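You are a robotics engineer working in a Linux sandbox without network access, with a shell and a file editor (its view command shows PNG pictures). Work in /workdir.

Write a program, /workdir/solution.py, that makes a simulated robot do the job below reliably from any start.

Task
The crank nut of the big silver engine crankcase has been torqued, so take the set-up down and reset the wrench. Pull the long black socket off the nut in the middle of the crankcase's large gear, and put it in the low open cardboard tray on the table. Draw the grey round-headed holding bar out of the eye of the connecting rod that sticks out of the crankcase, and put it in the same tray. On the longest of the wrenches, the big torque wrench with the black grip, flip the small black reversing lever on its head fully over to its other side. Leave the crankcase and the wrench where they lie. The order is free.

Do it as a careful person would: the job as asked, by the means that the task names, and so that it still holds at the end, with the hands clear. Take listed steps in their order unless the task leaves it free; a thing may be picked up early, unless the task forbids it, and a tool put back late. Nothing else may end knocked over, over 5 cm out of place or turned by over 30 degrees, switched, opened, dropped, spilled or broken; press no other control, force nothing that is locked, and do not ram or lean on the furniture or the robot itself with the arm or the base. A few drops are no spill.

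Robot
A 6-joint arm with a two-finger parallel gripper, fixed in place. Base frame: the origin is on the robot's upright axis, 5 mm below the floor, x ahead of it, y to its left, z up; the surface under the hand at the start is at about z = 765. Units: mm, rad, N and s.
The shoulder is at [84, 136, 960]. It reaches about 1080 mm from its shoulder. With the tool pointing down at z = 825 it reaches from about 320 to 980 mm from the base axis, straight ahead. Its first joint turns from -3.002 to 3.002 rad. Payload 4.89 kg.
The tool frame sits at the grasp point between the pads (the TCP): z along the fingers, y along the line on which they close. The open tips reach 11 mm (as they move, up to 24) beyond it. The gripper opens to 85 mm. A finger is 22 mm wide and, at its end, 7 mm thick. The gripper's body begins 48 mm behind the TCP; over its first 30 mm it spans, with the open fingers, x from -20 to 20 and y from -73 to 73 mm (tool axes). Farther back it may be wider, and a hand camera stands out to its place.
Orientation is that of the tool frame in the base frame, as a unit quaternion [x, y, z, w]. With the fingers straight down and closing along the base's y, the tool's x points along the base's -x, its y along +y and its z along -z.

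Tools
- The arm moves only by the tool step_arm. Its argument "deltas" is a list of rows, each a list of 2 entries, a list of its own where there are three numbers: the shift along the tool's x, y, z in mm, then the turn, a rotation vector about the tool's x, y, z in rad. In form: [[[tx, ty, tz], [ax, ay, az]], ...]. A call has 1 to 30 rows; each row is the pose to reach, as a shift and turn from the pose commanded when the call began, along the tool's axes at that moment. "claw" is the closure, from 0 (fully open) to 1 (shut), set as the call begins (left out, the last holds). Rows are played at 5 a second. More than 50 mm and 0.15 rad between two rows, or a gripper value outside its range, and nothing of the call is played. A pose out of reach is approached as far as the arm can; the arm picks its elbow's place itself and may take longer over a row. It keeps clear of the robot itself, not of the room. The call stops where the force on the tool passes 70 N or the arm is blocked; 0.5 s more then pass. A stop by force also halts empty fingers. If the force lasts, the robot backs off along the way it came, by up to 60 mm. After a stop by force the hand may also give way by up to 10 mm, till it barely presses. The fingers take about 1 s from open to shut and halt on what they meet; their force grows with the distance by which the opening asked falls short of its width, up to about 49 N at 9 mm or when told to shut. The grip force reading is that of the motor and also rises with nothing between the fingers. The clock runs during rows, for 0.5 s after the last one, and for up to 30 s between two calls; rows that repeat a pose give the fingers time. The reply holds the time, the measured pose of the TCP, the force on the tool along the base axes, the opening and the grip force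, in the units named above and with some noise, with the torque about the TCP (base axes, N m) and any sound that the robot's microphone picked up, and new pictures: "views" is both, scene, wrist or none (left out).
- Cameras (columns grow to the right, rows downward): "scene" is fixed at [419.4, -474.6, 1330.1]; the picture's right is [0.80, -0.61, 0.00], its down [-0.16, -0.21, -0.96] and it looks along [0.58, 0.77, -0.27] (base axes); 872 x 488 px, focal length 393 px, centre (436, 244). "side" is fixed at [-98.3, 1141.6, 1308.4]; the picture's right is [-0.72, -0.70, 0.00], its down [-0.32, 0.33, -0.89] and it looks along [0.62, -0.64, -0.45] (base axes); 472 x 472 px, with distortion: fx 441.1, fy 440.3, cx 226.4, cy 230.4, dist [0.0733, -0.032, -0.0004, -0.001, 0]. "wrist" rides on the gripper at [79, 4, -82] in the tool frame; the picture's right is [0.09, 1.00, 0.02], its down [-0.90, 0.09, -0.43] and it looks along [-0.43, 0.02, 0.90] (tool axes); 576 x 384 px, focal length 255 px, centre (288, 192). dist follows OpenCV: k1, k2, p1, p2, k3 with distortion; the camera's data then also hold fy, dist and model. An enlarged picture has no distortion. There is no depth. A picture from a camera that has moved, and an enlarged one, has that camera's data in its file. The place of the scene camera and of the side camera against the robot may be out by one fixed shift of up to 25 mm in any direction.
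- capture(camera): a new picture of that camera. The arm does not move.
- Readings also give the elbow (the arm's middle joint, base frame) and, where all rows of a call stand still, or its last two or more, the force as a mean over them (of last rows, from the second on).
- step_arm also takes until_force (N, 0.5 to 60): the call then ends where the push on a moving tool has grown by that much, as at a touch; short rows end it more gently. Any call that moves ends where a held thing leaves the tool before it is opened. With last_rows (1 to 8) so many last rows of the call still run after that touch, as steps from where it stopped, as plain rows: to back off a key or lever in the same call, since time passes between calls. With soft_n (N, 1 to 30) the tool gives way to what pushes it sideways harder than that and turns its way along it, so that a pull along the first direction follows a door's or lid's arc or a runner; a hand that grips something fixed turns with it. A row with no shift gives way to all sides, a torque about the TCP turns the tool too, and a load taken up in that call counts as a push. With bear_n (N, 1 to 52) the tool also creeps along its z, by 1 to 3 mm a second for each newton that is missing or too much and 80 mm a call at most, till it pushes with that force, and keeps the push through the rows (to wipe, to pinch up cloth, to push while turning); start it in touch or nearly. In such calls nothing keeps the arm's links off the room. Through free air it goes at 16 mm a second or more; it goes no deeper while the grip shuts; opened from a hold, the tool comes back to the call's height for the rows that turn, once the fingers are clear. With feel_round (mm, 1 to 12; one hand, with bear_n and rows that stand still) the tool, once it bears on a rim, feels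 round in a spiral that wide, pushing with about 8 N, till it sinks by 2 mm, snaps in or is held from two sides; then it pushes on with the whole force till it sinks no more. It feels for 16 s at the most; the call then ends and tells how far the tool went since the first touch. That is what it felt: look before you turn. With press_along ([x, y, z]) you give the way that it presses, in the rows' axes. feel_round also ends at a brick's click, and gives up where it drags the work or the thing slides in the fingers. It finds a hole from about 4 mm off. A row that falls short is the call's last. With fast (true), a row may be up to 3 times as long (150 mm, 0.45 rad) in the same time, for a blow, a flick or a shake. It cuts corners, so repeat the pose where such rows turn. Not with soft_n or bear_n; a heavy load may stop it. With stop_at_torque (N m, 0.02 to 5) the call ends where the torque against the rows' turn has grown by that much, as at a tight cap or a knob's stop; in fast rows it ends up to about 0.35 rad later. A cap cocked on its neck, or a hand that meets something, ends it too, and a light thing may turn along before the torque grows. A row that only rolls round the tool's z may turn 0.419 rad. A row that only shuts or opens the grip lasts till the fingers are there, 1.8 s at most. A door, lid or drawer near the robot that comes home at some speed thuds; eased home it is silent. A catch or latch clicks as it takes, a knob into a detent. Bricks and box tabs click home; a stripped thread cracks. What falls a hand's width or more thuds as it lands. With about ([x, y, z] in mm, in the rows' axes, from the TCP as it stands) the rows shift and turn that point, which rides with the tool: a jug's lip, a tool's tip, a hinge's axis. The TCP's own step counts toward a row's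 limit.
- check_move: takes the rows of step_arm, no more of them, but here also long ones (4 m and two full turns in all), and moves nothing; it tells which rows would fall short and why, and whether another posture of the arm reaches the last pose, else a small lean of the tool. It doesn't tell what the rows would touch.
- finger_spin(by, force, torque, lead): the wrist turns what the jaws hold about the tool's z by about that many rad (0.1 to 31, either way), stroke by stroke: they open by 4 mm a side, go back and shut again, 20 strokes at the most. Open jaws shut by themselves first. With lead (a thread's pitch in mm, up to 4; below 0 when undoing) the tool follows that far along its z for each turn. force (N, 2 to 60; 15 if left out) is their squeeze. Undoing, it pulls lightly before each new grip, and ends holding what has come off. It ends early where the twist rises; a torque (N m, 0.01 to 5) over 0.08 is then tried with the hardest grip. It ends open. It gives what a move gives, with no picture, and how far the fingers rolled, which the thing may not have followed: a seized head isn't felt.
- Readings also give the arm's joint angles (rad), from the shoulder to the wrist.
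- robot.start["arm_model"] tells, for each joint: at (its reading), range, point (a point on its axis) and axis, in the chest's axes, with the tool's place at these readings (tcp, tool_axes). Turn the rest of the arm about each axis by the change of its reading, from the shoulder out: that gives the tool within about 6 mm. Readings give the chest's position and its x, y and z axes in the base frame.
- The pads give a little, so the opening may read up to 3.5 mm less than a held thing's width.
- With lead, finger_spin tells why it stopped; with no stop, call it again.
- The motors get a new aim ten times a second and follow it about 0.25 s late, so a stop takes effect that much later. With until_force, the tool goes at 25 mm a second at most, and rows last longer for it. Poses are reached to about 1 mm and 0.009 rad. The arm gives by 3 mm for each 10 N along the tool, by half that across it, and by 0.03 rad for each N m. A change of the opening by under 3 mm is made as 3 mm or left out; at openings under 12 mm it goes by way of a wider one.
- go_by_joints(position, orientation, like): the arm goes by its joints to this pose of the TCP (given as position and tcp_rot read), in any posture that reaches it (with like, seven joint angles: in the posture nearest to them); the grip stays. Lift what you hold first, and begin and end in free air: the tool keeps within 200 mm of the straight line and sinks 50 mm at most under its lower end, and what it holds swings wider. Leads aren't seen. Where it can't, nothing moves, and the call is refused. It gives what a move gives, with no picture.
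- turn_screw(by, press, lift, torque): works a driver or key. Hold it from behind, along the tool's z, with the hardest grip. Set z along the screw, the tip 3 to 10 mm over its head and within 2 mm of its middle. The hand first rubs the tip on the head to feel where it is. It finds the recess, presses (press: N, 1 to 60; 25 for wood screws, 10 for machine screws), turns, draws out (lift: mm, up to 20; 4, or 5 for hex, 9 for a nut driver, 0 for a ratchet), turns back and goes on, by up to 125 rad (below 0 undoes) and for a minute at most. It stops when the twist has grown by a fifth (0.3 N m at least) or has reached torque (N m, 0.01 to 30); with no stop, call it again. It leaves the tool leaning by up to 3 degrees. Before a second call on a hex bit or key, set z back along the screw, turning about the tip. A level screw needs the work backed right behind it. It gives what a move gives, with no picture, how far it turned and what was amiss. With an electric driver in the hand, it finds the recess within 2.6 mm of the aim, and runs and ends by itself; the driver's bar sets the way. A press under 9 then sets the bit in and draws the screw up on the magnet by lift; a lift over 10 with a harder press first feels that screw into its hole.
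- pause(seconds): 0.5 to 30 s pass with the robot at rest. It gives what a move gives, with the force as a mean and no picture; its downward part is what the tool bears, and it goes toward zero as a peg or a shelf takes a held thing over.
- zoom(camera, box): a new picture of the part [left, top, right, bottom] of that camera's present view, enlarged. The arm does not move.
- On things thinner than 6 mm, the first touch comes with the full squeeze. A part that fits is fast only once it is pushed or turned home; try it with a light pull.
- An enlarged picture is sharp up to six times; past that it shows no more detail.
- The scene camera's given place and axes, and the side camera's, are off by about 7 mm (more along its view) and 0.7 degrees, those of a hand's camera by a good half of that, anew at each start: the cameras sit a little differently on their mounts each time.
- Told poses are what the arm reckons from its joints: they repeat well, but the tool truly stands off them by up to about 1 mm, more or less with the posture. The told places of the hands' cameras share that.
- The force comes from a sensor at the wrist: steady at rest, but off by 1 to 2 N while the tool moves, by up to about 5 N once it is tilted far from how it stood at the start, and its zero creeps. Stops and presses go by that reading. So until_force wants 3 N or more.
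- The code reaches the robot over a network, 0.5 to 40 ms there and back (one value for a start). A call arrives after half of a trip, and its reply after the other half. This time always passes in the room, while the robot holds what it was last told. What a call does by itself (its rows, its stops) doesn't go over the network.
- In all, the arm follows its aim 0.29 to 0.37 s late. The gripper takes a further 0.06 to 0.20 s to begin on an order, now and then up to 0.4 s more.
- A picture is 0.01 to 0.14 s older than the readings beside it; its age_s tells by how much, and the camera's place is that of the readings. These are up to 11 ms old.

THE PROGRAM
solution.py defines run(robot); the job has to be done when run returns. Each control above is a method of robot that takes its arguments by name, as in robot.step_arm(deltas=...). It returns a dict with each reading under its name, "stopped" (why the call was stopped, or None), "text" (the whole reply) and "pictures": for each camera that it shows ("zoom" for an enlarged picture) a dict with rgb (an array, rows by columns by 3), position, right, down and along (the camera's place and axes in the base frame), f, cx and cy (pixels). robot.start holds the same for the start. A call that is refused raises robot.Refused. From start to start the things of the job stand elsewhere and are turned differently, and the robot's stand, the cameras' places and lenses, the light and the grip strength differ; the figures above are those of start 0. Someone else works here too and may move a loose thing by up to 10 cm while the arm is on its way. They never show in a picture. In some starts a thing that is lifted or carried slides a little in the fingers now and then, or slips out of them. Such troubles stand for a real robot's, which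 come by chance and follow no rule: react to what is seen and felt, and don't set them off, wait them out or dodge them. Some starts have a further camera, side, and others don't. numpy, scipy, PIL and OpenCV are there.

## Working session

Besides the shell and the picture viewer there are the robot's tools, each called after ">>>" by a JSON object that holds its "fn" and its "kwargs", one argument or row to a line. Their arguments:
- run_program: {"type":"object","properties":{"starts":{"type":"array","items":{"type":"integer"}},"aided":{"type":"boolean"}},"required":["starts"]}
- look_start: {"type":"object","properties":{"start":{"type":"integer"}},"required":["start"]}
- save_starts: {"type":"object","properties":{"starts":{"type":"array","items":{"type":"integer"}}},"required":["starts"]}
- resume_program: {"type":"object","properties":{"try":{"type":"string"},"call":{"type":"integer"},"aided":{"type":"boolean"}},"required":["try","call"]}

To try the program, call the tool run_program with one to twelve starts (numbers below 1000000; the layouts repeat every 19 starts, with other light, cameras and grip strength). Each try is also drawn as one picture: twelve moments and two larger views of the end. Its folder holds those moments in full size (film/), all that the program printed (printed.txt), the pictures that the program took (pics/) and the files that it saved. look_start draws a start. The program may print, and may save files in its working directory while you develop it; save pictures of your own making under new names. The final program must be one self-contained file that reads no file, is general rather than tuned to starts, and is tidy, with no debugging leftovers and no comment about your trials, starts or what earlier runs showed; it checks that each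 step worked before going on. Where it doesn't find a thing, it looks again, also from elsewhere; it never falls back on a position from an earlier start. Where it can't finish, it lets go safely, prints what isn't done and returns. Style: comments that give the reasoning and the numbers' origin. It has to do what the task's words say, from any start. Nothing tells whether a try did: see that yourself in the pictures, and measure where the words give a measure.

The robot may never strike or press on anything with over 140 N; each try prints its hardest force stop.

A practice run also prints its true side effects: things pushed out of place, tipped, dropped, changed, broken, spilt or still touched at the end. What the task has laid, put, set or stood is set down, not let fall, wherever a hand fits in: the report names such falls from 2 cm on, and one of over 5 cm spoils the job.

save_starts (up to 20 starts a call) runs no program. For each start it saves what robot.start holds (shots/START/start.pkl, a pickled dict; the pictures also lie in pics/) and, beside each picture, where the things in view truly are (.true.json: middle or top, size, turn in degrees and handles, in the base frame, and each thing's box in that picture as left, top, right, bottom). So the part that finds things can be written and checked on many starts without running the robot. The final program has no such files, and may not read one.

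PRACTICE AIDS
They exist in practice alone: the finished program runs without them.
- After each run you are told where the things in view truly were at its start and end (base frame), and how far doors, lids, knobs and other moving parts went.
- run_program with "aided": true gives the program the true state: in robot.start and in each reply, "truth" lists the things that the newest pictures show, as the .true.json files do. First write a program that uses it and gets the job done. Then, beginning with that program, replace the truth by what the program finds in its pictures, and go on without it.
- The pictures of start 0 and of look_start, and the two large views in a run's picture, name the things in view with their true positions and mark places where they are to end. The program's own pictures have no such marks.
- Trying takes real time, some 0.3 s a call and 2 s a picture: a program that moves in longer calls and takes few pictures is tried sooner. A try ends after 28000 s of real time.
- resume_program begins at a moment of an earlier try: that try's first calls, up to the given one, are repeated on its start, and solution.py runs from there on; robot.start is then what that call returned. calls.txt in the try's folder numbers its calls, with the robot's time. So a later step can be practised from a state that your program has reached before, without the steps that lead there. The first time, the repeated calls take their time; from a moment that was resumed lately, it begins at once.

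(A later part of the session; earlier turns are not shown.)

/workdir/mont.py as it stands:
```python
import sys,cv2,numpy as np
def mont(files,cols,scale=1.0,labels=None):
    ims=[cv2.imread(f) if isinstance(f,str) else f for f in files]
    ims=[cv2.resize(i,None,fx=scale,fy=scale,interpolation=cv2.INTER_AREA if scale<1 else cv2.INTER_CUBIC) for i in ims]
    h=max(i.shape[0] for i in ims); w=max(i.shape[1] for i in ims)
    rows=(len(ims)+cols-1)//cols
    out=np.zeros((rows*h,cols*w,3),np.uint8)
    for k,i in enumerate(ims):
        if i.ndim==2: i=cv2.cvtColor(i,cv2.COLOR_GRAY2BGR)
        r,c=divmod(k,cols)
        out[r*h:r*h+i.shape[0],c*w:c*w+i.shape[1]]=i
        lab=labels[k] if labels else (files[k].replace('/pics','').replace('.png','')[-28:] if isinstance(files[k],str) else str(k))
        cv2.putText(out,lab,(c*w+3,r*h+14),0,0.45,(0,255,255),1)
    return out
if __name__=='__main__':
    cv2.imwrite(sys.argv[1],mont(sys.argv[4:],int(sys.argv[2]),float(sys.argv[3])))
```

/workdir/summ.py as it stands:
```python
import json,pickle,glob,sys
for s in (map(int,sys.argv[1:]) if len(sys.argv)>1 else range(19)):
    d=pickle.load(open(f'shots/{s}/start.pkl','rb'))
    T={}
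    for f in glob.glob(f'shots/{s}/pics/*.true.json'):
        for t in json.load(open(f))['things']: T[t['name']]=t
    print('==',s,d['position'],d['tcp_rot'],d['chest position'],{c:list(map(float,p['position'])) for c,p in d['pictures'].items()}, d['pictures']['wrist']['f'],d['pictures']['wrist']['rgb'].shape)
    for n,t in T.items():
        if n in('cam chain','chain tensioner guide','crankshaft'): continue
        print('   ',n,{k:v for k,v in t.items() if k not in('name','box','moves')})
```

View /workdir/v/a.jpg

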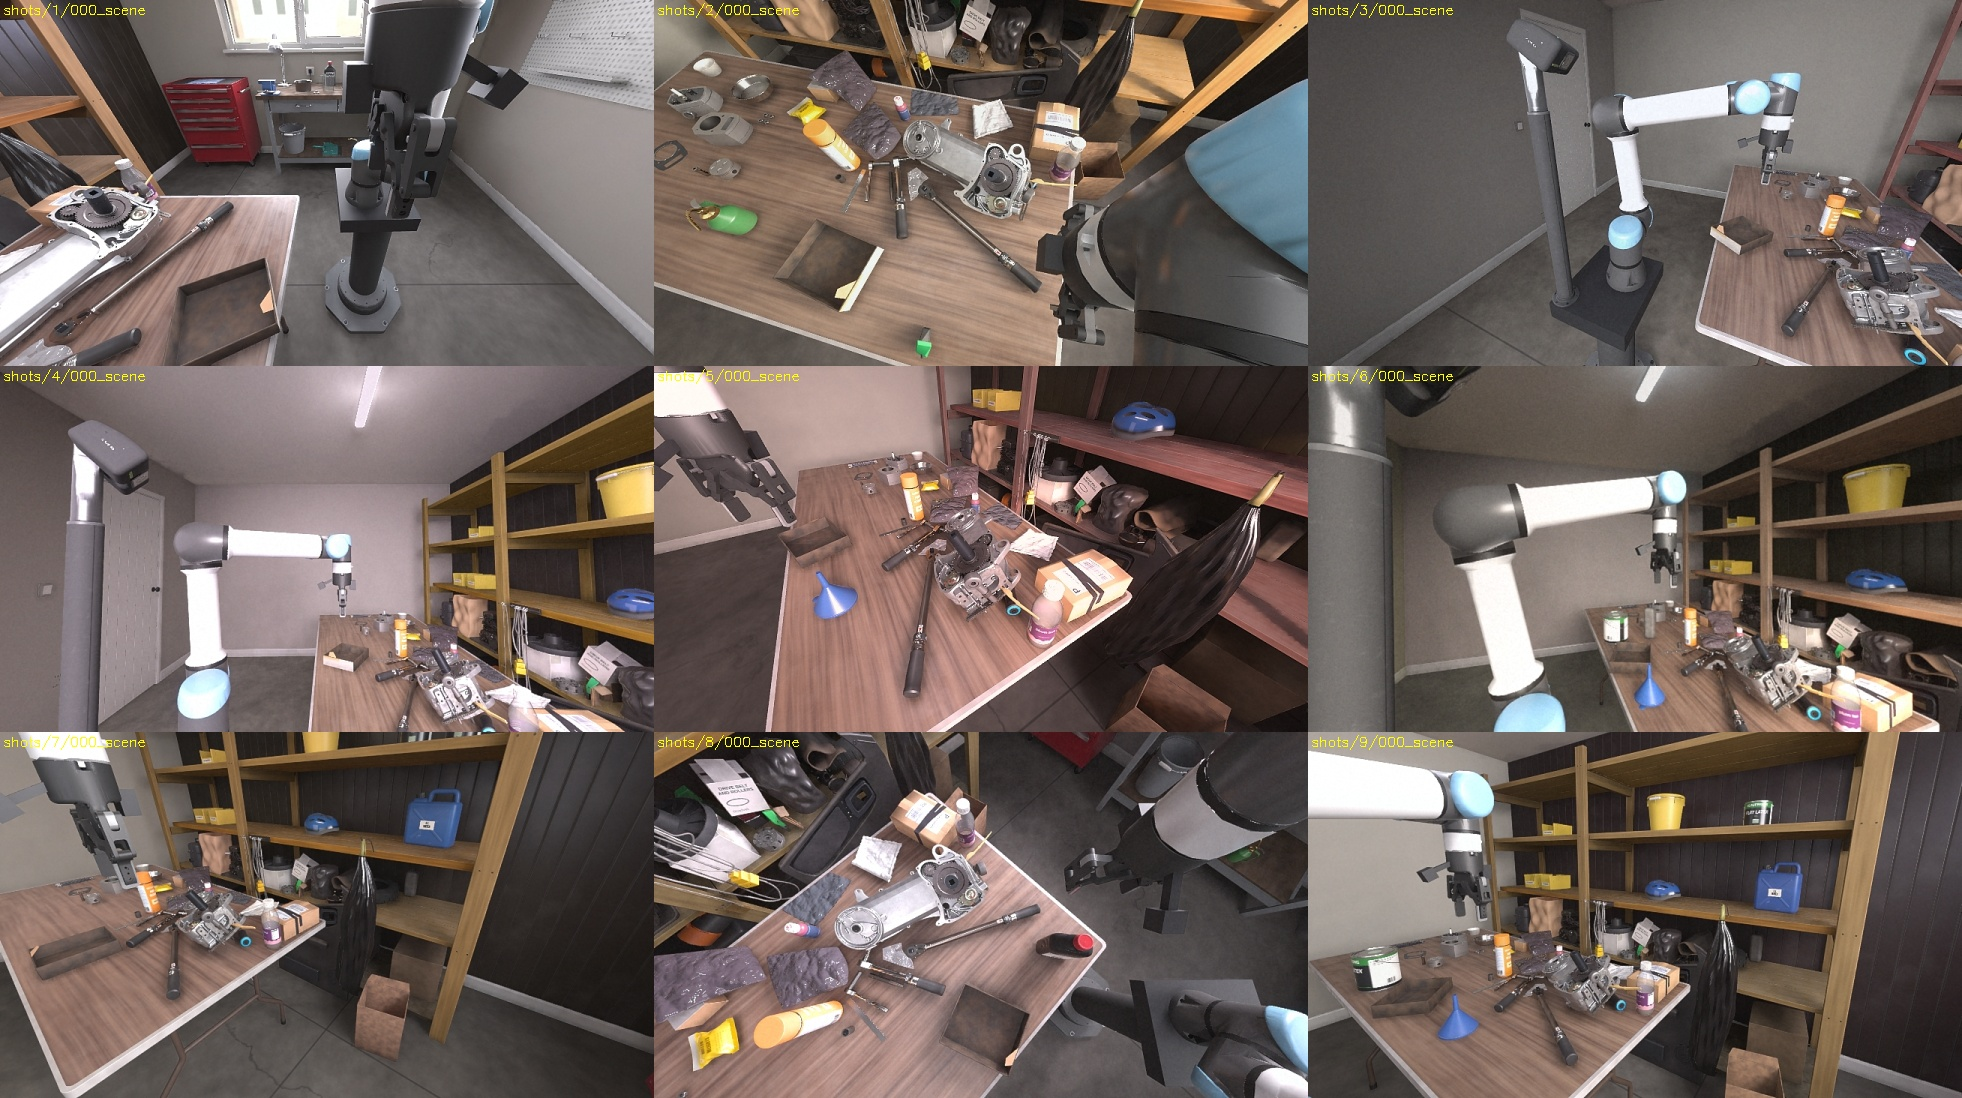

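View /workdir/v/b.jpg

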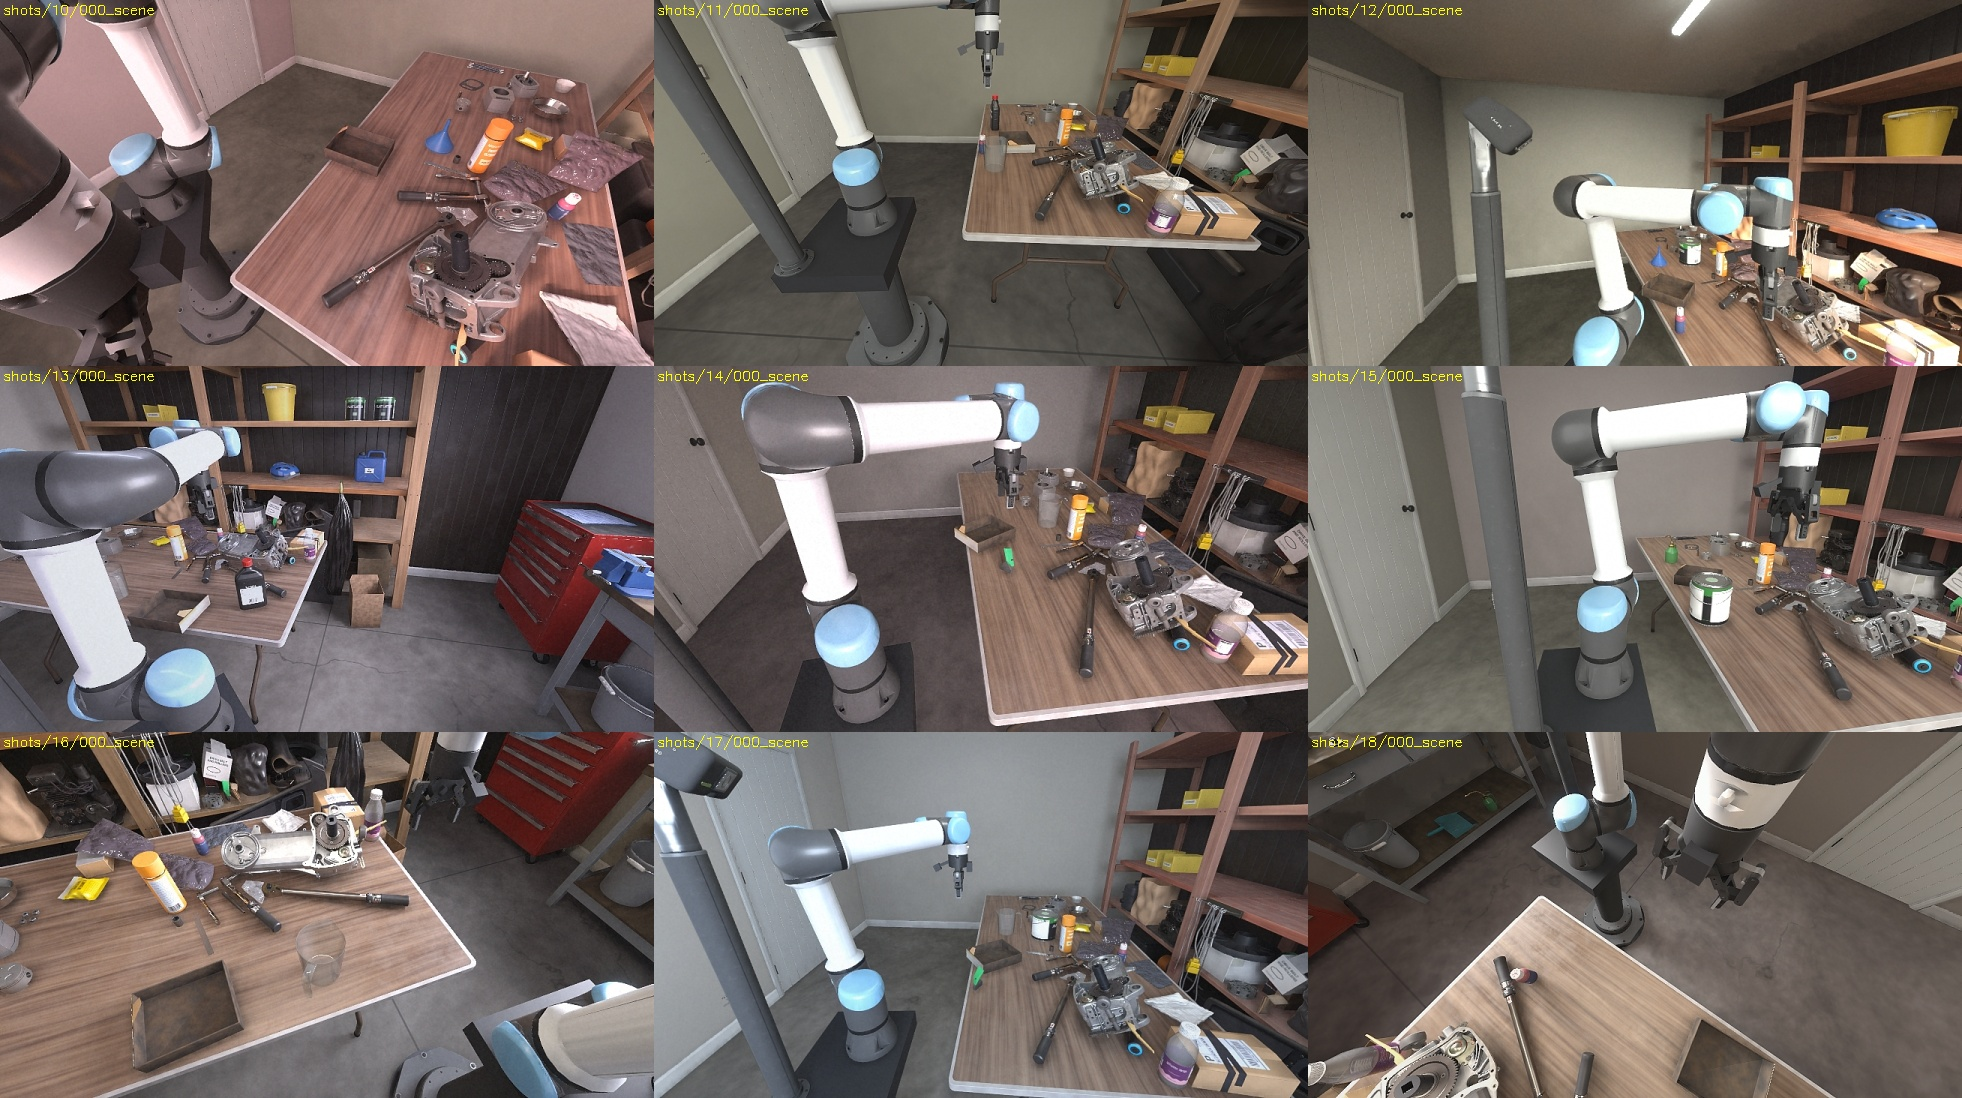

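View /workdir/v/c.jpg

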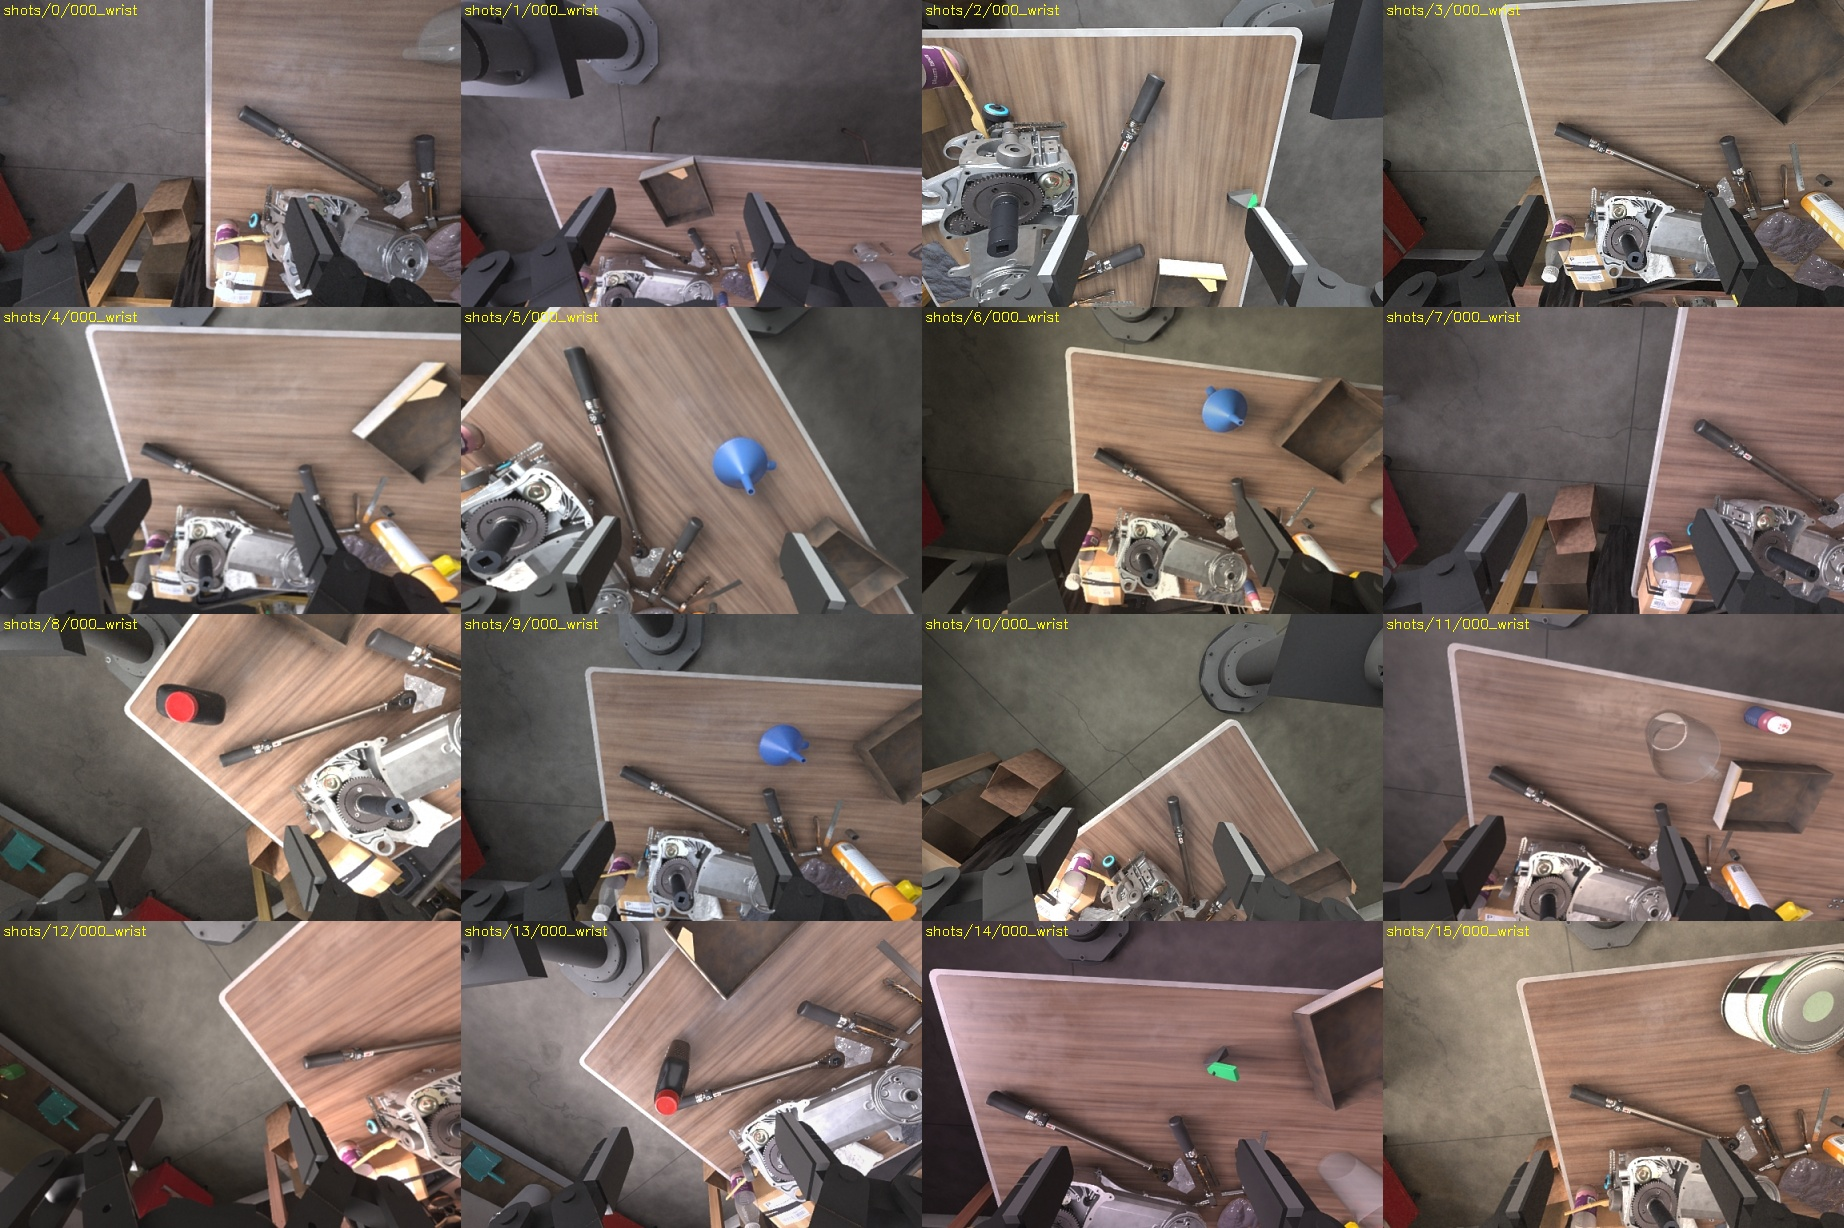

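```bash
cd /workdir && cat > rel.py <<'E'
import json,pickle,glob,sys,numpy as np
np.set_printoptions(precision=1,suppress=True,linewidth=200)
for s in (map(int,sys.argv[1:]) if len(sys.argv)>1 else range(19)):
    T={}
    for f in glob.glob(f'shots/{s}/pics/*.true.json'):
        for t in json.load(open(f))['things']: T[t['name']]=t
    so=np.array(T['deep socket']['centre']); b=np.array(T['crank holding bar']['centre'])
    d=so-b; a=np.arctan2(d[1],d[0])-np.pi/2
    R=np.array([[np.cos(a),-np.sin(a),0],[np.sin(a),np.cos(a),0],[0,0,1]])
    f=lambda p:(np.array(p)-so)@R
    o=f'{s} ang {np.degrees(a):.1f} r {np.hypot(*so[:2]):.0f} base {f([0,0,960])} bar {f(b)} yaws {(T["deep socket"]["yaw"]-np.degrees(a))%360:.1f} {(T["crank holding bar"]["yaw"]-np.degrees(a))%360:.1f} tray {f(T["card tray"]["top"])}'
    for n in('large torque wrench reversing lever','large torque wrench setting grip'):
        if n in T: o+=f' {n[-5:]} {f(T[n]["pivot"])} {T[n]["now"]}'
    print(o)
E
python3 rel.py
```

```text
0 ang 1.7 r 848 base [-812.5 -244.4   -5. ] bar [  -0. -103.  -62.] yaws 253.3 249.3 tray [-336.2  547.  -196. ]  grip [-159.   -65.4 -183. ] 0.0
1 ang -1.7 r 836 base [-804.8 -225.3   -9. ] bar [   0. -104.  -62.] yaws 252.7 249.7 tray [-363.5  184.6 -197. ] lever [ -26.9  204.3 -177. ] -0.0
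2 ang -92.8 r 808 base [-757.3 -281.7   -4. ] bar [  -0.  -104.1  -62. ] yaws 252.8 248.8 tray [-300.8  405.  -197. ] lever [ -25.9  205.  -177. ] -0.0  grip [-159.1  -64.7 -183. ] 0.0
3 ang 0.0 r 839 base [-812. -211.    4.] bar [   0. -103.  -62.] yaws 253.0 249.0 tray [-374.  303. -196.]
4 ang 2.8 r 832 base [-792.1 -253.3   -5. ] bar [   0.  -104.1  -62. ] yaws 252.2 249.2 tray [-300.5  475.  -197. ] lever [ -25.2  204.4 -177. ] -0.0  grip [-159.3  -64.4 -183. ] 0.0
5 ang -49.7 r 867 base [-845.6 -191.5    3. ] bar [  -0.  -103.6  -62. ] yaws 252.7 248.7 tray [-380.6  529.9 -196. ] lever [ -25.4  205.1 -176. ] -0.0  grip [-159.3  -64.2 -183. ] 0.0
6 ang -6.6 r 839 base [-806.9 -228.9    0. ] bar [  -0.  -103.7  -62. ] yaws 252.6 248.6 tray [-358.3  439.5 -196. ] lever [ -25.9  205.4 -176. ] -0.0
7 ang 1.1 r 850 base [-821.3 -218.2   -2. ] bar [  -0. -104.  -62.] yaws 252.9 248.9 tray [-314.6  338.1 -197. ] lever [ -27.1  204.6 -177. ] -0.0
8 ang 44.6 r 841 base [-815.3 -207.1    8. ] bar [  -0.  -103.9  -62. ] yaws 252.4 249.4 tray [-346.5  215.4 -196. ] lever [ -26.9  204.9 -176. ] -0.0  grip [-158.7  -65.4 -183. ] 0.0
9 ang -3.9 r 801 base [-771.2 -214.8    4. ] bar [   0.  -103.2  -62. ] yaws 252.9 248.9 tray [-321.   578.6 -196. ]
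10 ang -45.4 r 870 base [-841.4 -220.7    7. ] bar [  -0.  -103.9  -62. ] yaws 252.4 248.4 tray [-395.1  385.5 -197. ] lever [ -24.   204.9 -177. ] -0.0
11 ang -5.0 r 871 base [-829.  -266.2   -1. ] bar [   0.  -103.4  -62. ] yaws 253.0 250.0 tray [-260.6  501.2 -197. ] lever [ -28.9  204.3 -177. ] -0.0
12 ang 40.3 r 860 base [-857.4  -64.8    6. ] bar [   0.  -103.6  -62. ] yaws 252.7 249.7 tray [-380.2  422.1 -196. ] lever [ -27.4  204.2 -177. ] -0.0  grip [-159.2  -65.6 -183. ] 0.0
13 ang 38.0 r 875 base [-861.9 -151.9   -3. ] bar [  -0. -104.  -62.] yaws 253.0 249.0 tray [-414.8  232.4 -196. ] lever [ -26.7  204.8 -177. ] -0.0
14 ang -6.7 r 847 base [-825.  -193.7   -1. ] bar [  -0.  -102.7  -62. ] yaws 252.7 249.7 tray [-392.2  586.2 -197. ]
15 ang 0.6 r 864 base [-861.6  -59.7   -6. ] bar [  -0. -104.  -62.] yaws 253.4 249.4 tray [-299.3  592.9 -197. ]  grip [-158.6  -65.5 -183. ] 0.0
16 ang 1.1 r 817 base [-775.1 -259.1    1. ] bar [  -0. -104.  -62.] yaws 252.9 249.9 tray [-364.5  497.1 -196. ] lever [ -28.1  204.6 -176. ] -0.0  grip [-159.3  -65.9 -183. ] 0.0
17 ang -5.5 r 816 base [-794.7 -186.7    6. ] bar [   0.  -103.5  -62. ] yaws 252.5 249.5 tray [-375.1  407.7 -196. ]
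18 ang 2.2 r 795 base [-766.7 -210.4    8. ] bar [  -0.  -103.1  -62. ] yaws 252.8 249.8 tray [-368.4  564.7 -197. ]
```

>>> {"fn": "save_starts", "kwargs": {
  "starts": [19,20,21,38,57,1000,1001,1002,50003,50004,777777,999999]
}}

```text
shots/19: start.pkl, pics/000_scene.true.json, pics/000_wrist.true.json, pics/000_side.true.json
shots/20: start.pkl, pics/000_scene.true.json, pics/000_wrist.true.json, pics/000_side.true.json
shots/21: start.pkl, pics/000_scene.true.json, pics/000_wrist.true.json, pics/000_side.true.json
shots/38: start.pkl, pics/000_scene.true.json, pics/000_wrist.true.json, pics/000_side.true.json
shots/57: start.pkl, pics/000_scene.true.json, pics/000_wrist.true.json, pics/000_side.true.json
shots/1000: start.pkl, pics/000_scene.true.json, pics/000_wrist.true.json, pics/000_side.true.json
shots/1001: start.pkl, pics/000_scene.true.json, pics/000_wrist.true.json, pics/000_side.true.json
shots/1002: start.pkl, pics/000_scene.true.json, pics/000_wrist.true.json, pics/000_side.true.json
shots/50003: start.pkl, pics/000_scene.true.json, pics/000_wrist.true.json, pics/000_side.true.json
shots/50004: start.pkl, pics/000_scene.true.json, pics/000_wrist.true.json, pics/000_side.true.json
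shots/777777: start.pkl, pics/000_scene.true.json, pics/000_wrist.true.json, pics/000_side.true.json
shots/999999: start.pkl, pics/000_scene.true.json, pics/000_wrist.true.json, pics/000_side.true.json
```

```bash
cd /workdir && python3 rel.py 0 19 38 57 1 20 2 21 1000 12 1001 13 1002 14 50003 50004 777777 999999; python3 summ.py 0 19 38 57 | grep ==; python3 mont.py v/a.jpg 4 0.55 shots/{0,19,38,57}/pics/000_scene.png shots/{0,19,38,57}/pics/000_wrist.png shots/{0,19,38,57}/pics/000_side.png
```

```text
0 ang 1.7 r 848 base [-812.5 -244.4   -5. ] bar [  -0. -103.  -62.] yaws 253.3 249.3 tray [-336.2  547.  -196. ]  grip [-159.   -65.4 -183. ] 0.0
19 ang 1.7 r 848 base [-812.5 -244.4   -5. ] bar [  -0. -103.  -62.] yaws 253.3 249.3 tray [-336.2  547.  -196. ]
38 ang 1.7 r 849 base [-812.4 -245.7   -5. ] bar [  -0. -104.  -62.] yaws 253.3 249.3 tray [-336.4  545.9 -196. ]  grip [-159.   -65.4 -183. ] 0.0
57 ang 1.7 r 848 base [-812.5 -244.4   -5. ] bar [  -0. -103.  -62.] yaws 253.3 249.3 tray [-336.2  547.  -196. ] lever [ -27.   204.9 -176. ] -0.0
1 ang -1.7 r 836 base [-804.8 -225.3   -9. ] bar [   0. -104.  -62.] yaws 252.7 249.7 tray [-363.5  184.6 -197. ] lever [ -26.9  204.3 -177. ] -0.0
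20 ang -1.7 r 836 base [-804.8 -224.5   -9. ] bar [  -0. -103.  -62.] yaws 252.7 249.7 tray [-362.5  184.5 -197. ]
2 ang -92.8 r 808 base [-757.3 -281.7   -4. ] bar [  -0.  -104.1  -62. ] yaws 252.8 248.8 tray [-300.8  405.  -197. ] lever [ -25.9  205.  -177. ] -0.0  grip [-159.1  -64.7 -183. ] 0.0
21 ang -92.8 r 808 base [-757.3 -281.7   -4. ] bar [  -0.  -104.1  -62. ] yaws 252.8 248.8 tray [-300.8  405.  -197. ] lever [ -25.9  205.  -177. ] -0.0
1000 ang 40.7 r 859 base [-857.2  -58.6    6. ] bar [  -0.  -102.8  -62. ] yaws 252.3 249.3 tray [-376.1  424.6 -196. ]
12 ang 40.3 r 860 base [-857.4  -64.8    6. ] bar [   0.  -103.6  -62. ] yaws 252.7 249.7 tray [-380.2  422.1 -196. ] lever [ -27.4  204.2 -177. ] -0.0  grip [-159.2  -65.6 -183. ] 0.0
1001 ang 38.0 r 875 base [-861.9 -151.9   -3. ] bar [  -0. -104.  -62.] yaws 253.0 249.0 tray [-414.8  232.4 -196. ] lever [ -26.7  204.8 -177. ] -0.0
13 ang 38.0 r 875 base [-861.9 -151.9   -3. ] bar [  -0. -104.  -62.] yaws 253.0 249.0 tray [-414.8  232.4 -196. ] lever [ -26.7  204.8 -177. ] -0.0
1002 ang -6.7 r 847 base [-825.  -193.7   -1. ] bar [  -0.  -102.7  -62. ] yaws 252.7 249.7 tray [-392.2  586.2 -197. ] lever [ -27.2  205.2 -177. ] -0.0  grip [-159.5  -65.1 -183. ] 0.0
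14 ang -6.7 r 847 base [-825.  -193.7   -1. ] bar [  -0.  -102.7  -62. ] yaws 252.7 249.7 tray [-392.2  586.2 -197. ]
50003 ang -6.6 r 848 base [-825.1 -193.8   -1. ] bar [  -0.  -103.7  -62. ] yaws 252.6 249.6 tray [-391.5  586.6 -197. ] lever [ -26.8  204.3 -177. ] -0.0
50004 ang 0.6 r 864 base [-861.6  -58.6   -6. ] bar [  -0. -103.  -62.] yaws 253.4 249.4 tray [-298.3  592.9 -197. ] lever [ -27.   205.3 -177. ] -0.0
777777 ang 40.3 r 860 base [-857.4  -64.8    6. ] bar [   0.  -103.6  -62. ] yaws 252.7 249.7 tray [-380.2  422.1 -196. ] lever [ -27.4  204.2 -177. ] -0.0  grip [-159.2  -65.6 -183. ] 0.0
999999 ang -46.2 r 871 base [-839.  -232.8    7. ] bar [  -0. -104.  -62.] yaws 253.2 249.2 tray [-401.   379.4 -197. ]
== 0 [558.8, 46.2, 1150.8] [0.0, 1.0, 0.0, 0.001] [-0.1, 0.1, 959.9] {'scene': [419.4, -474.6, 1330.1], 'wrist': [477.6, 49.8, 1232.7], 'side': [-98.3, 1141.6, 1308.4]} 255.1 (384, 576, 3)
== 19 [350.6, 277.4, 1215.7] [0.0, 1.0, 0.0, 0.0] [0.0, -0.0, 959.9] {'scene': [391.6, -620.2, 1486.9], 'wrist': [269.8, 274.7, 1299.8], 'side': [-348.3, 766.9, 1132.5]} 246.6 (384, 576, 3)
== 38 [596.3, -81.6, 1171.1] [0.0, 1.0, 0.0, 0.0] [-0.0, 0.1, 960.0] {'scene': [77.2, -493.7, 1321.0], 'wrist': [510.5, -86.3, 1253.9], 'side': [-243.8, 977.0, 1329.3]} 239.9 (384, 576, 3)
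== 57 [246.0, 514.6, 1114.1] [0.0, 1.0, 0.0, 0.0] [-0.0, -0.1, 960.0] {'scene': [56.5, -469.4, 1327.8], 'wrist': [161.0, 513.7, 1193.1], 'side': [401.6, 1423.3, 1240.3]} 266.9 (384, 576, 3)
```

View /workdir/v/a.jpg

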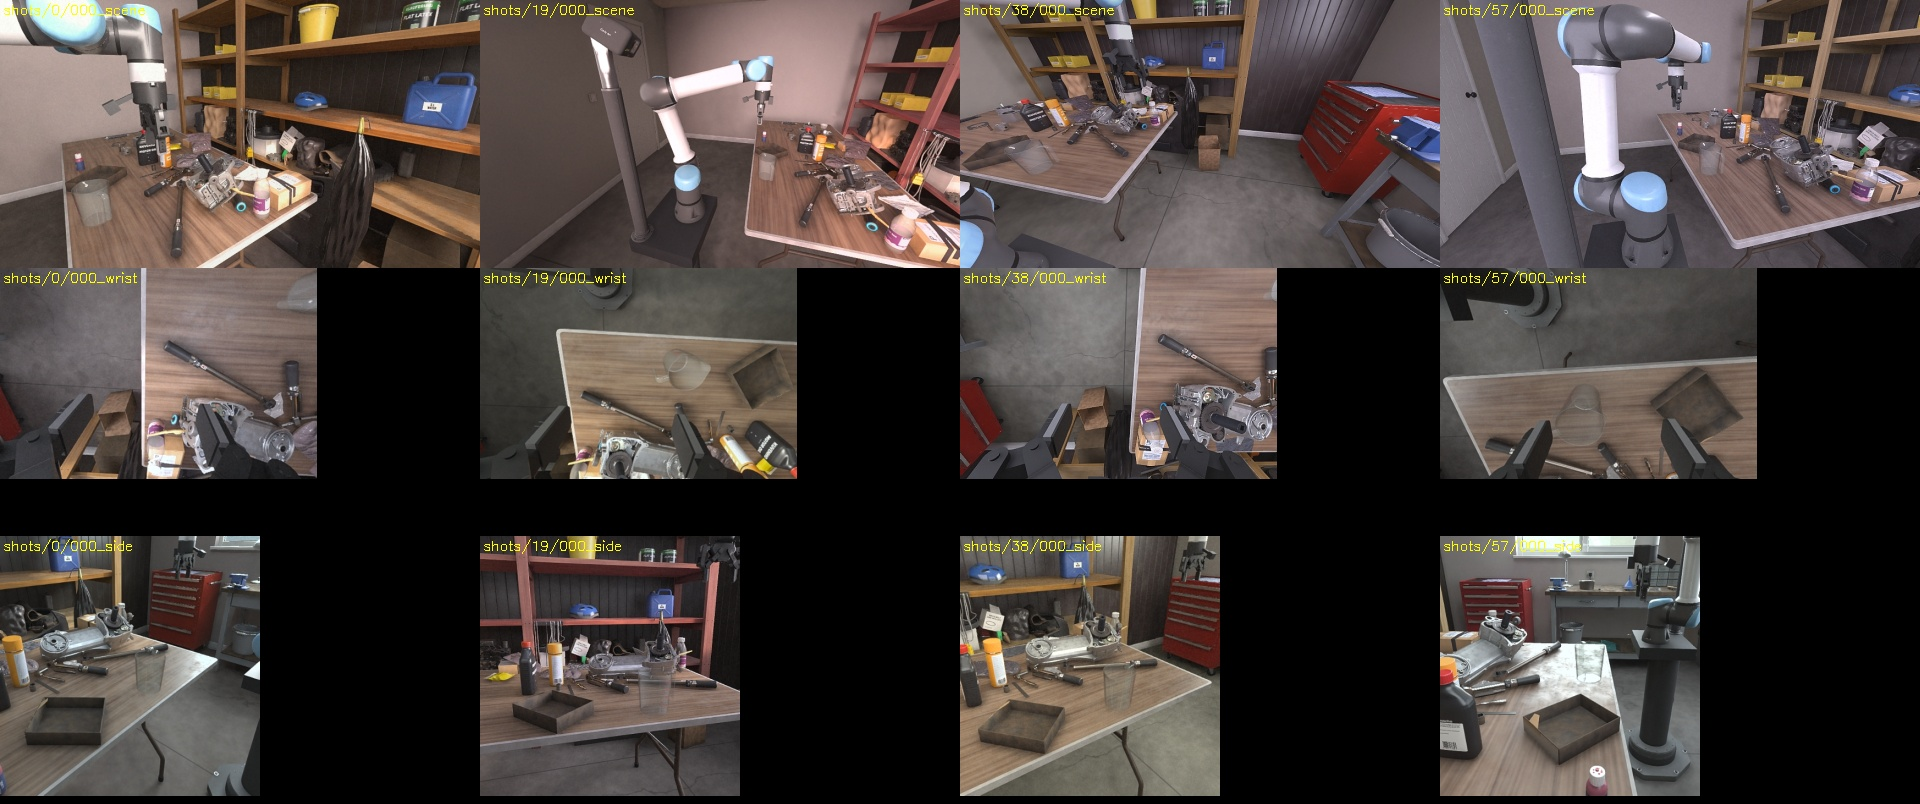

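```bash
cd /workdir && cat > base.py <<'E'
import numpy as np, cv2, pickle
from scipy.spatial.transform import Rotation as Rot
np.set_printoptions(precision=2,suppress=True,linewidth=200)

def unit(v):
    v=np.asarray(v,float); return v/np.linalg.norm(v)
def frame(z,x):
    z=unit(z); x=unit(np.asarray(x,float)-z*np.dot(x,z)); return np.column_stack([x,np.cross(z,x),z])
def rz(a): return Rot.from_rotvec([0,0,a]).as_matrix()
class Arm:
    def __init__(s,robot):
        s.r=robot; s.T={}; s.note(robot.start); s.cp=s.p.copy(); s.cR=s.R.copy()
        w=robot.start['pictures'].get('wrist') if robot.start.get('pictures') else None
        if w is None: w=robot.capture(camera='wrist')['pictures']['wrist']
        s.cam_p=s.R.T@(w['position']-s.p); s.cam_R=s.R.T@np.column_stack([w['right'],w['down'],w['along']])
        s.log=[]
    def note(s,r):
        s.last=r
        if 'position' in r:
            s.p=np.array(r['position']); s.R=Rot.from_quat(r['tcp_rot']).as_matrix()
        tr=r.get('truth')
        if tr:
            for t in (tr['things'] if isinstance(tr,dict) else tr): s.T[t['name']]=t
        return r
    def move(s,p,R=None,step=45,turn=0.14,hold=0,**k):
        R=s.cR if R is None else R; p=np.asarray(p,float)
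        while True:
            d=s.cR.T@(p-s.cp); w=Rot.from_matrix(s.cR.T@R).as_rotvec()
            n=max(1,int(np.ceil(max(np.linalg.norm(d)/step,np.linalg.norm(w)/turn))))
            m=min(n,30-hold)
            rows=[[list(d*i/n),list(w*i/n)] for i in range(1,m+1)]
            rows+=[rows[-1]]*hold
            r=s.note(s.r.step_arm(deltas=rows,**k))
            if r['stopped']:
                print('STOP',r['stopped']); s.cp=s.p.copy(); s.cR=s.R.copy(); return r
            s.cp=s.cp+s.cR@d*m/n; s.cR=s.cR@Rot.from_rotvec(w*m/n).as_matrix()
            if m==n: return r
    def look_pose(s,target,dist,along,down):
        along=unit(along); down=unit(np.asarray(down,float)-along*np.dot(down,along))
        C=np.column_stack([np.cross(down,along),down,along]); R=C@s.cam_R.T
        R=Rot.from_matrix(R).as_matrix()
        return np.asarray(target)-along*dist-R@s.cam_p,R
    def cap(s,cam='wrist'):
        return s.note(s.r.capture(camera=cam))['pictures'][cam]
    def zoom(s,pic,P,mm,cam='wrist'):
        u,z=proj(pic,P); h=pic['f']*mm/z
        H,W=pic['rgb'].shape[:2]
        box=[max(0,u[0]-h*1.5),max(0,u[1]-h),min(W,u[0]+h*1.5),min(H,u[1]+h)]
        return s.note(s.r.zoom(camera=cam,box=[int(b) for b in box]))['pictures']['zoom']
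def proj(pic,P):
    d=np.asarray(P,float)-pic['position']; z=d@pic['along']
    return np.stack([pic['cx']+pic['f']*(d@pic['right'])/z,pic['cy']+pic['f']*(d@pic['down'])/z],-1),z
def case_frame(T):
    so=np.array(T['deep socket']['centre']); b=np.array(T['crank holding bar']['centre'])
    d=so-b; return so,rz(np.arctan2(d[1],d[0])-np.pi/2)
E
cat base.py > solution.py; cat >> solution.py <<'E'
def run(robot):
    a=Arm(robot); print(type(robot.start['truth']), list(robot.start.keys()))
    so,G=case_frame(a.T); W=lambda *p: so+G@np.array(p,float)
    bar=W(0,-103.6,-62); lev=W(-27,205,-177); tray=np.array(a.T['card tray']['top'])
    for tgt,dist,al,dn,mm in [((so+bar)/2,330,[.41,-.17,-.89],[1,0,0],110),(bar,330,[.85,.2,-.5],[1,0,0],70),(bar,330,[.3,.6,-.7],[1,0,0],70),(bar,330,[0,0,-1],[1,0,0],70),(lev,400,[0.1,0,-1],[1,0,0],50),(lev,230,[0.4,0,-1],[1,0,0],30),(tray,420,[0,0,-1],[1,0.5,0],150)]:
        p,R=a.look_pose(tgt,dist,G@al,G@dn)
        if p[2]<1040 and tgt is bar: print('skip',p); continue
        r=a.move(p,R); print(p,r['text'])
        pic=a.cap(); z=a.zoom(pic,tgt,mm); print({k:(v.shape if k=='rgb' else v) for k,v in z.items()}); print(a.last['text'])
        if p[2]<1100: a.move([p[0],p[1],1100])
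    for t in a.T.values(): print(t)
E
```

```text
(no output)
```

>>> {"fn": "run_program", "kwargs": {
  "starts": [0],
  "aided": true
}}

```text
start 0: the program ran to its end; ended at 17 s after 22 calls; force stops 0; side effects: none; picture: runs/003_start0/film.png
truly, at the start (base frame, mm): deep socket middle [805.0, 268.0, 965.0], turned -105.0 degrees; card tray top [453.0, 805.0, 769.0], turned 134.0 degrees; crank holding bar middle [808.0, 165.0, 903.0], turned -109.0 degrees; large torque wrench setting grip middle [620.0, 136.0, 783.0], turned to 0.0 degrees (shut 0.0, open 270.0); connecting rod middle [818.0, 197.0, 882.0], turned to -12.3 degrees (shut 0.0, open 360.0); large starter gear middle [826.0, 260.0, 921.0], turned to 0.0 degrees (shut 0.0, open 360.0); cam chain middle [775.0, 166.0, 813.0], turned to -3.1 degrees (shut -100.0, open 100.0); chain tensioner guide middle [872.0, 115.0, 879.0], turned to -0.0 degrees (shut 0.0, open 12.0); cam chain middle [796.0, 165.0, 823.0], turned to -5.5 degrees (shut -100.0, open 100.0); cam chain middle [821.0, 163.0, 834.0], turned to 1.4 degrees (shut -100.0, open 100.0); bottle cap middle [946.0, 75.0, 953.0], turned -83.0 degrees; cam chain middle [847.0, 162.0, 847.0], turned to -1.5 degrees (shut -100.0, open 100.0); crankshaft middle [845.0, 252.0, 881.0], turned to -0.2 degrees (shut 0.0, open 360.0)
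truly, at the end (base frame, mm): deep socket middle [805.0, 268.0, 965.0], turned -105.0 degrees; card tray top [453.0, 805.0, 769.0], turned 134.0 degrees; crank holding bar middle [808.0, 165.0, 903.0], turned -109.0 degrees; large torque wrench reversing lever middle [766.0, 468.0, 791.0], turned to -0.0 degrees (shut 0.0, open 50.0); can lid middle [810.0, 801.0, 947.0], turned -13.0 degrees; lid middle [735.0, 918.0, 980.0], turned -3.0 degrees
truly, parts that move: large torque wrench setting grip turns from 0 (shut) to 270 (open) degrees: 0 at the start, 0 to 0 on the way, 0 at the end; connecting rod turns from 0 (shut) to 360 (open) degrees: -12.3 at the start, -12.3 to -12.3 on the way, -12.3 at the end; large starter gear turns from 0 (shut) to 360 (open) degrees: 0 at the start, 0 to 0 on the way, 0 at the end; cam chain turns from -100 (shut) to 100 (open) degrees: -3.1 at the start, -3.1 to -3.1 on the way, -3.1 at the end; chain tensioner guide turns from 0 (shut) to 12 (open) degrees: -0 at the start, -0 to -0 on the way, -0 at the end; cam chain turns from -100 (shut) to 100 (open) degrees: -5.5 at the start, -5.5 to -5.5 on the way, -5.5 at the end; cam chain turns from -100 (shut) to 100 (open) degrees: 1.4 at the start, 1.4 to 1.4 on the way, 1.4 at the end; cam chain turns from -100 (shut) to 100 (open) degrees: -1.5 at the start, -1.5 to -1.5 on the way, -1.5 at the end
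.17, 0.89], 'pivot': [824.0, 260.0, 925.0], 'now': -0.2, 'shut_open': [0.0, 360.0]}
{'name': 'small idler gear', 'centre': [884.0, 286.0, 942.0], 'moves': 'turns', 'axis': [-0.41, 0.17, 0.89], 'pivot': [882.0, 287.0, 947.0], 'now': -0.0, 'shut_open': [0.0, 360.0]}
{'name': 'engine crankcase', 'centre': [888.0, 397.0, 858.0], 'size': [485.0, 219.0, 115.0], 'yaw': -105.0, 'tilt': 27, 'foot_top_z': [742.0, 974.0]}
{'name': 'large torque wrench', 'centre': [720.0, 357.0, 779.0], 'size': [349.0, 47.0, 23.0], 'yaw': -114.0, 'tilt': 1, 'foot_top_z': [765.0, 794.0]}
{'name': 'iced tea bottle', 'centre': [946.0, 75.0, 862.0], 'size': [69.0, 67.0, 194.0], 'yaw': -83.0, 'tilt': 0, 'foot_top_z': [765.0, 959.0]}
{'name': 'large torque wrench reversing lever', 'centre': [766.0, 468.0, 791.0], 'moves': 'turns', 'axis': [0.0, 0.02, 1.0], 'pivot': [772.0, 472.0, 789.0], 'now': -0.0, 'shut_open': [0.0, 50.0]}
{'name': 'crank nut', 'centre': [820.0, 262.0, 935.0], 'size': [28.0, 24.0, 9.0], 'yaw': -105.0, 'tilt': 27, 'foot_top_z': [925.0, 945.0]}
{'name': 'lamp tail button', 'centre': [895.0, 139.0, 787.0], 'moves': 'slides', 'axis': [0.42, 0.91, -0.06], 'now': -0.0, 'shut_open': [0.0, 3.0]}
{'name': 'large torque wrench square drive', 'centre': [782.0, 495.0, 796.0], 'moves': 'turns', 'axis': [0.0, 0.02, 1.0], 'pivot': [782.0, 495.0, 789.0], 'now': -0.0, 'shut_open': [0.0, 360.0]}
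{'name': 'small torque wrench setting grip', 'centre': [672.0, 532.0, 782.0], 'handles': [[662.0, 527.0, 782.0]], 'moves': 'turns', 'axis': [-0.87, -0.49, 0.0], 'pivot': [732.0, 566.0, 782.0], 'now': 0.0, 'shut_open': [0.0, 270.0]}
{'name': 'bubble wrap', 'centre': [817.0, 548.0, 768.0], 'corners': [[864.0, 567.0, 767.0], [831.0, 586.0, 771.0], [736.0, 532.0, 770.0], [835.0, 508.0, 767.0]], 'top_z': 772.0}
{'name': 'small torque wrench', 'centre': [805.0, 606.0, 782.0], 'size': [166.0, 35.0, 17.0], 'yaw': -151.0, 'tilt': 90, 'foot_top_z': [764.0, 800.0]}
{'name': 'taper punch', 'centre': [768.0, 619.0, 772.0], 'size': [16.0, 14.0, 106.0], 'yaw': 119.0, 'tilt': 90, 'foot_top_z': [765.0, 779.0]}
{'name': 'extension bar', 'centre': [879.0, 607.0, 782.0], 'size': [17.0, 17.0, 51.0], 'yaw': -151.0, 'tilt': 90, 'foot_top_z': [774.0, 791.0]}
{'name': 'can lid', 'centre': [810.0, 801.0, 947.0], 'size': [67.0, 66.0, 42.0], 'yaw': -13.0, 'tilt': 0, 'foot_top_z': [926.0, 968.0]}
{'name': 'lid', 'centre': [735.0, 918.0, 980.0], 'size': [40.0, 40.0, 22.0], 'yaw': -3.0, 'tilt': 0, 'foot_top_z': [969.0, 991.0]}
```

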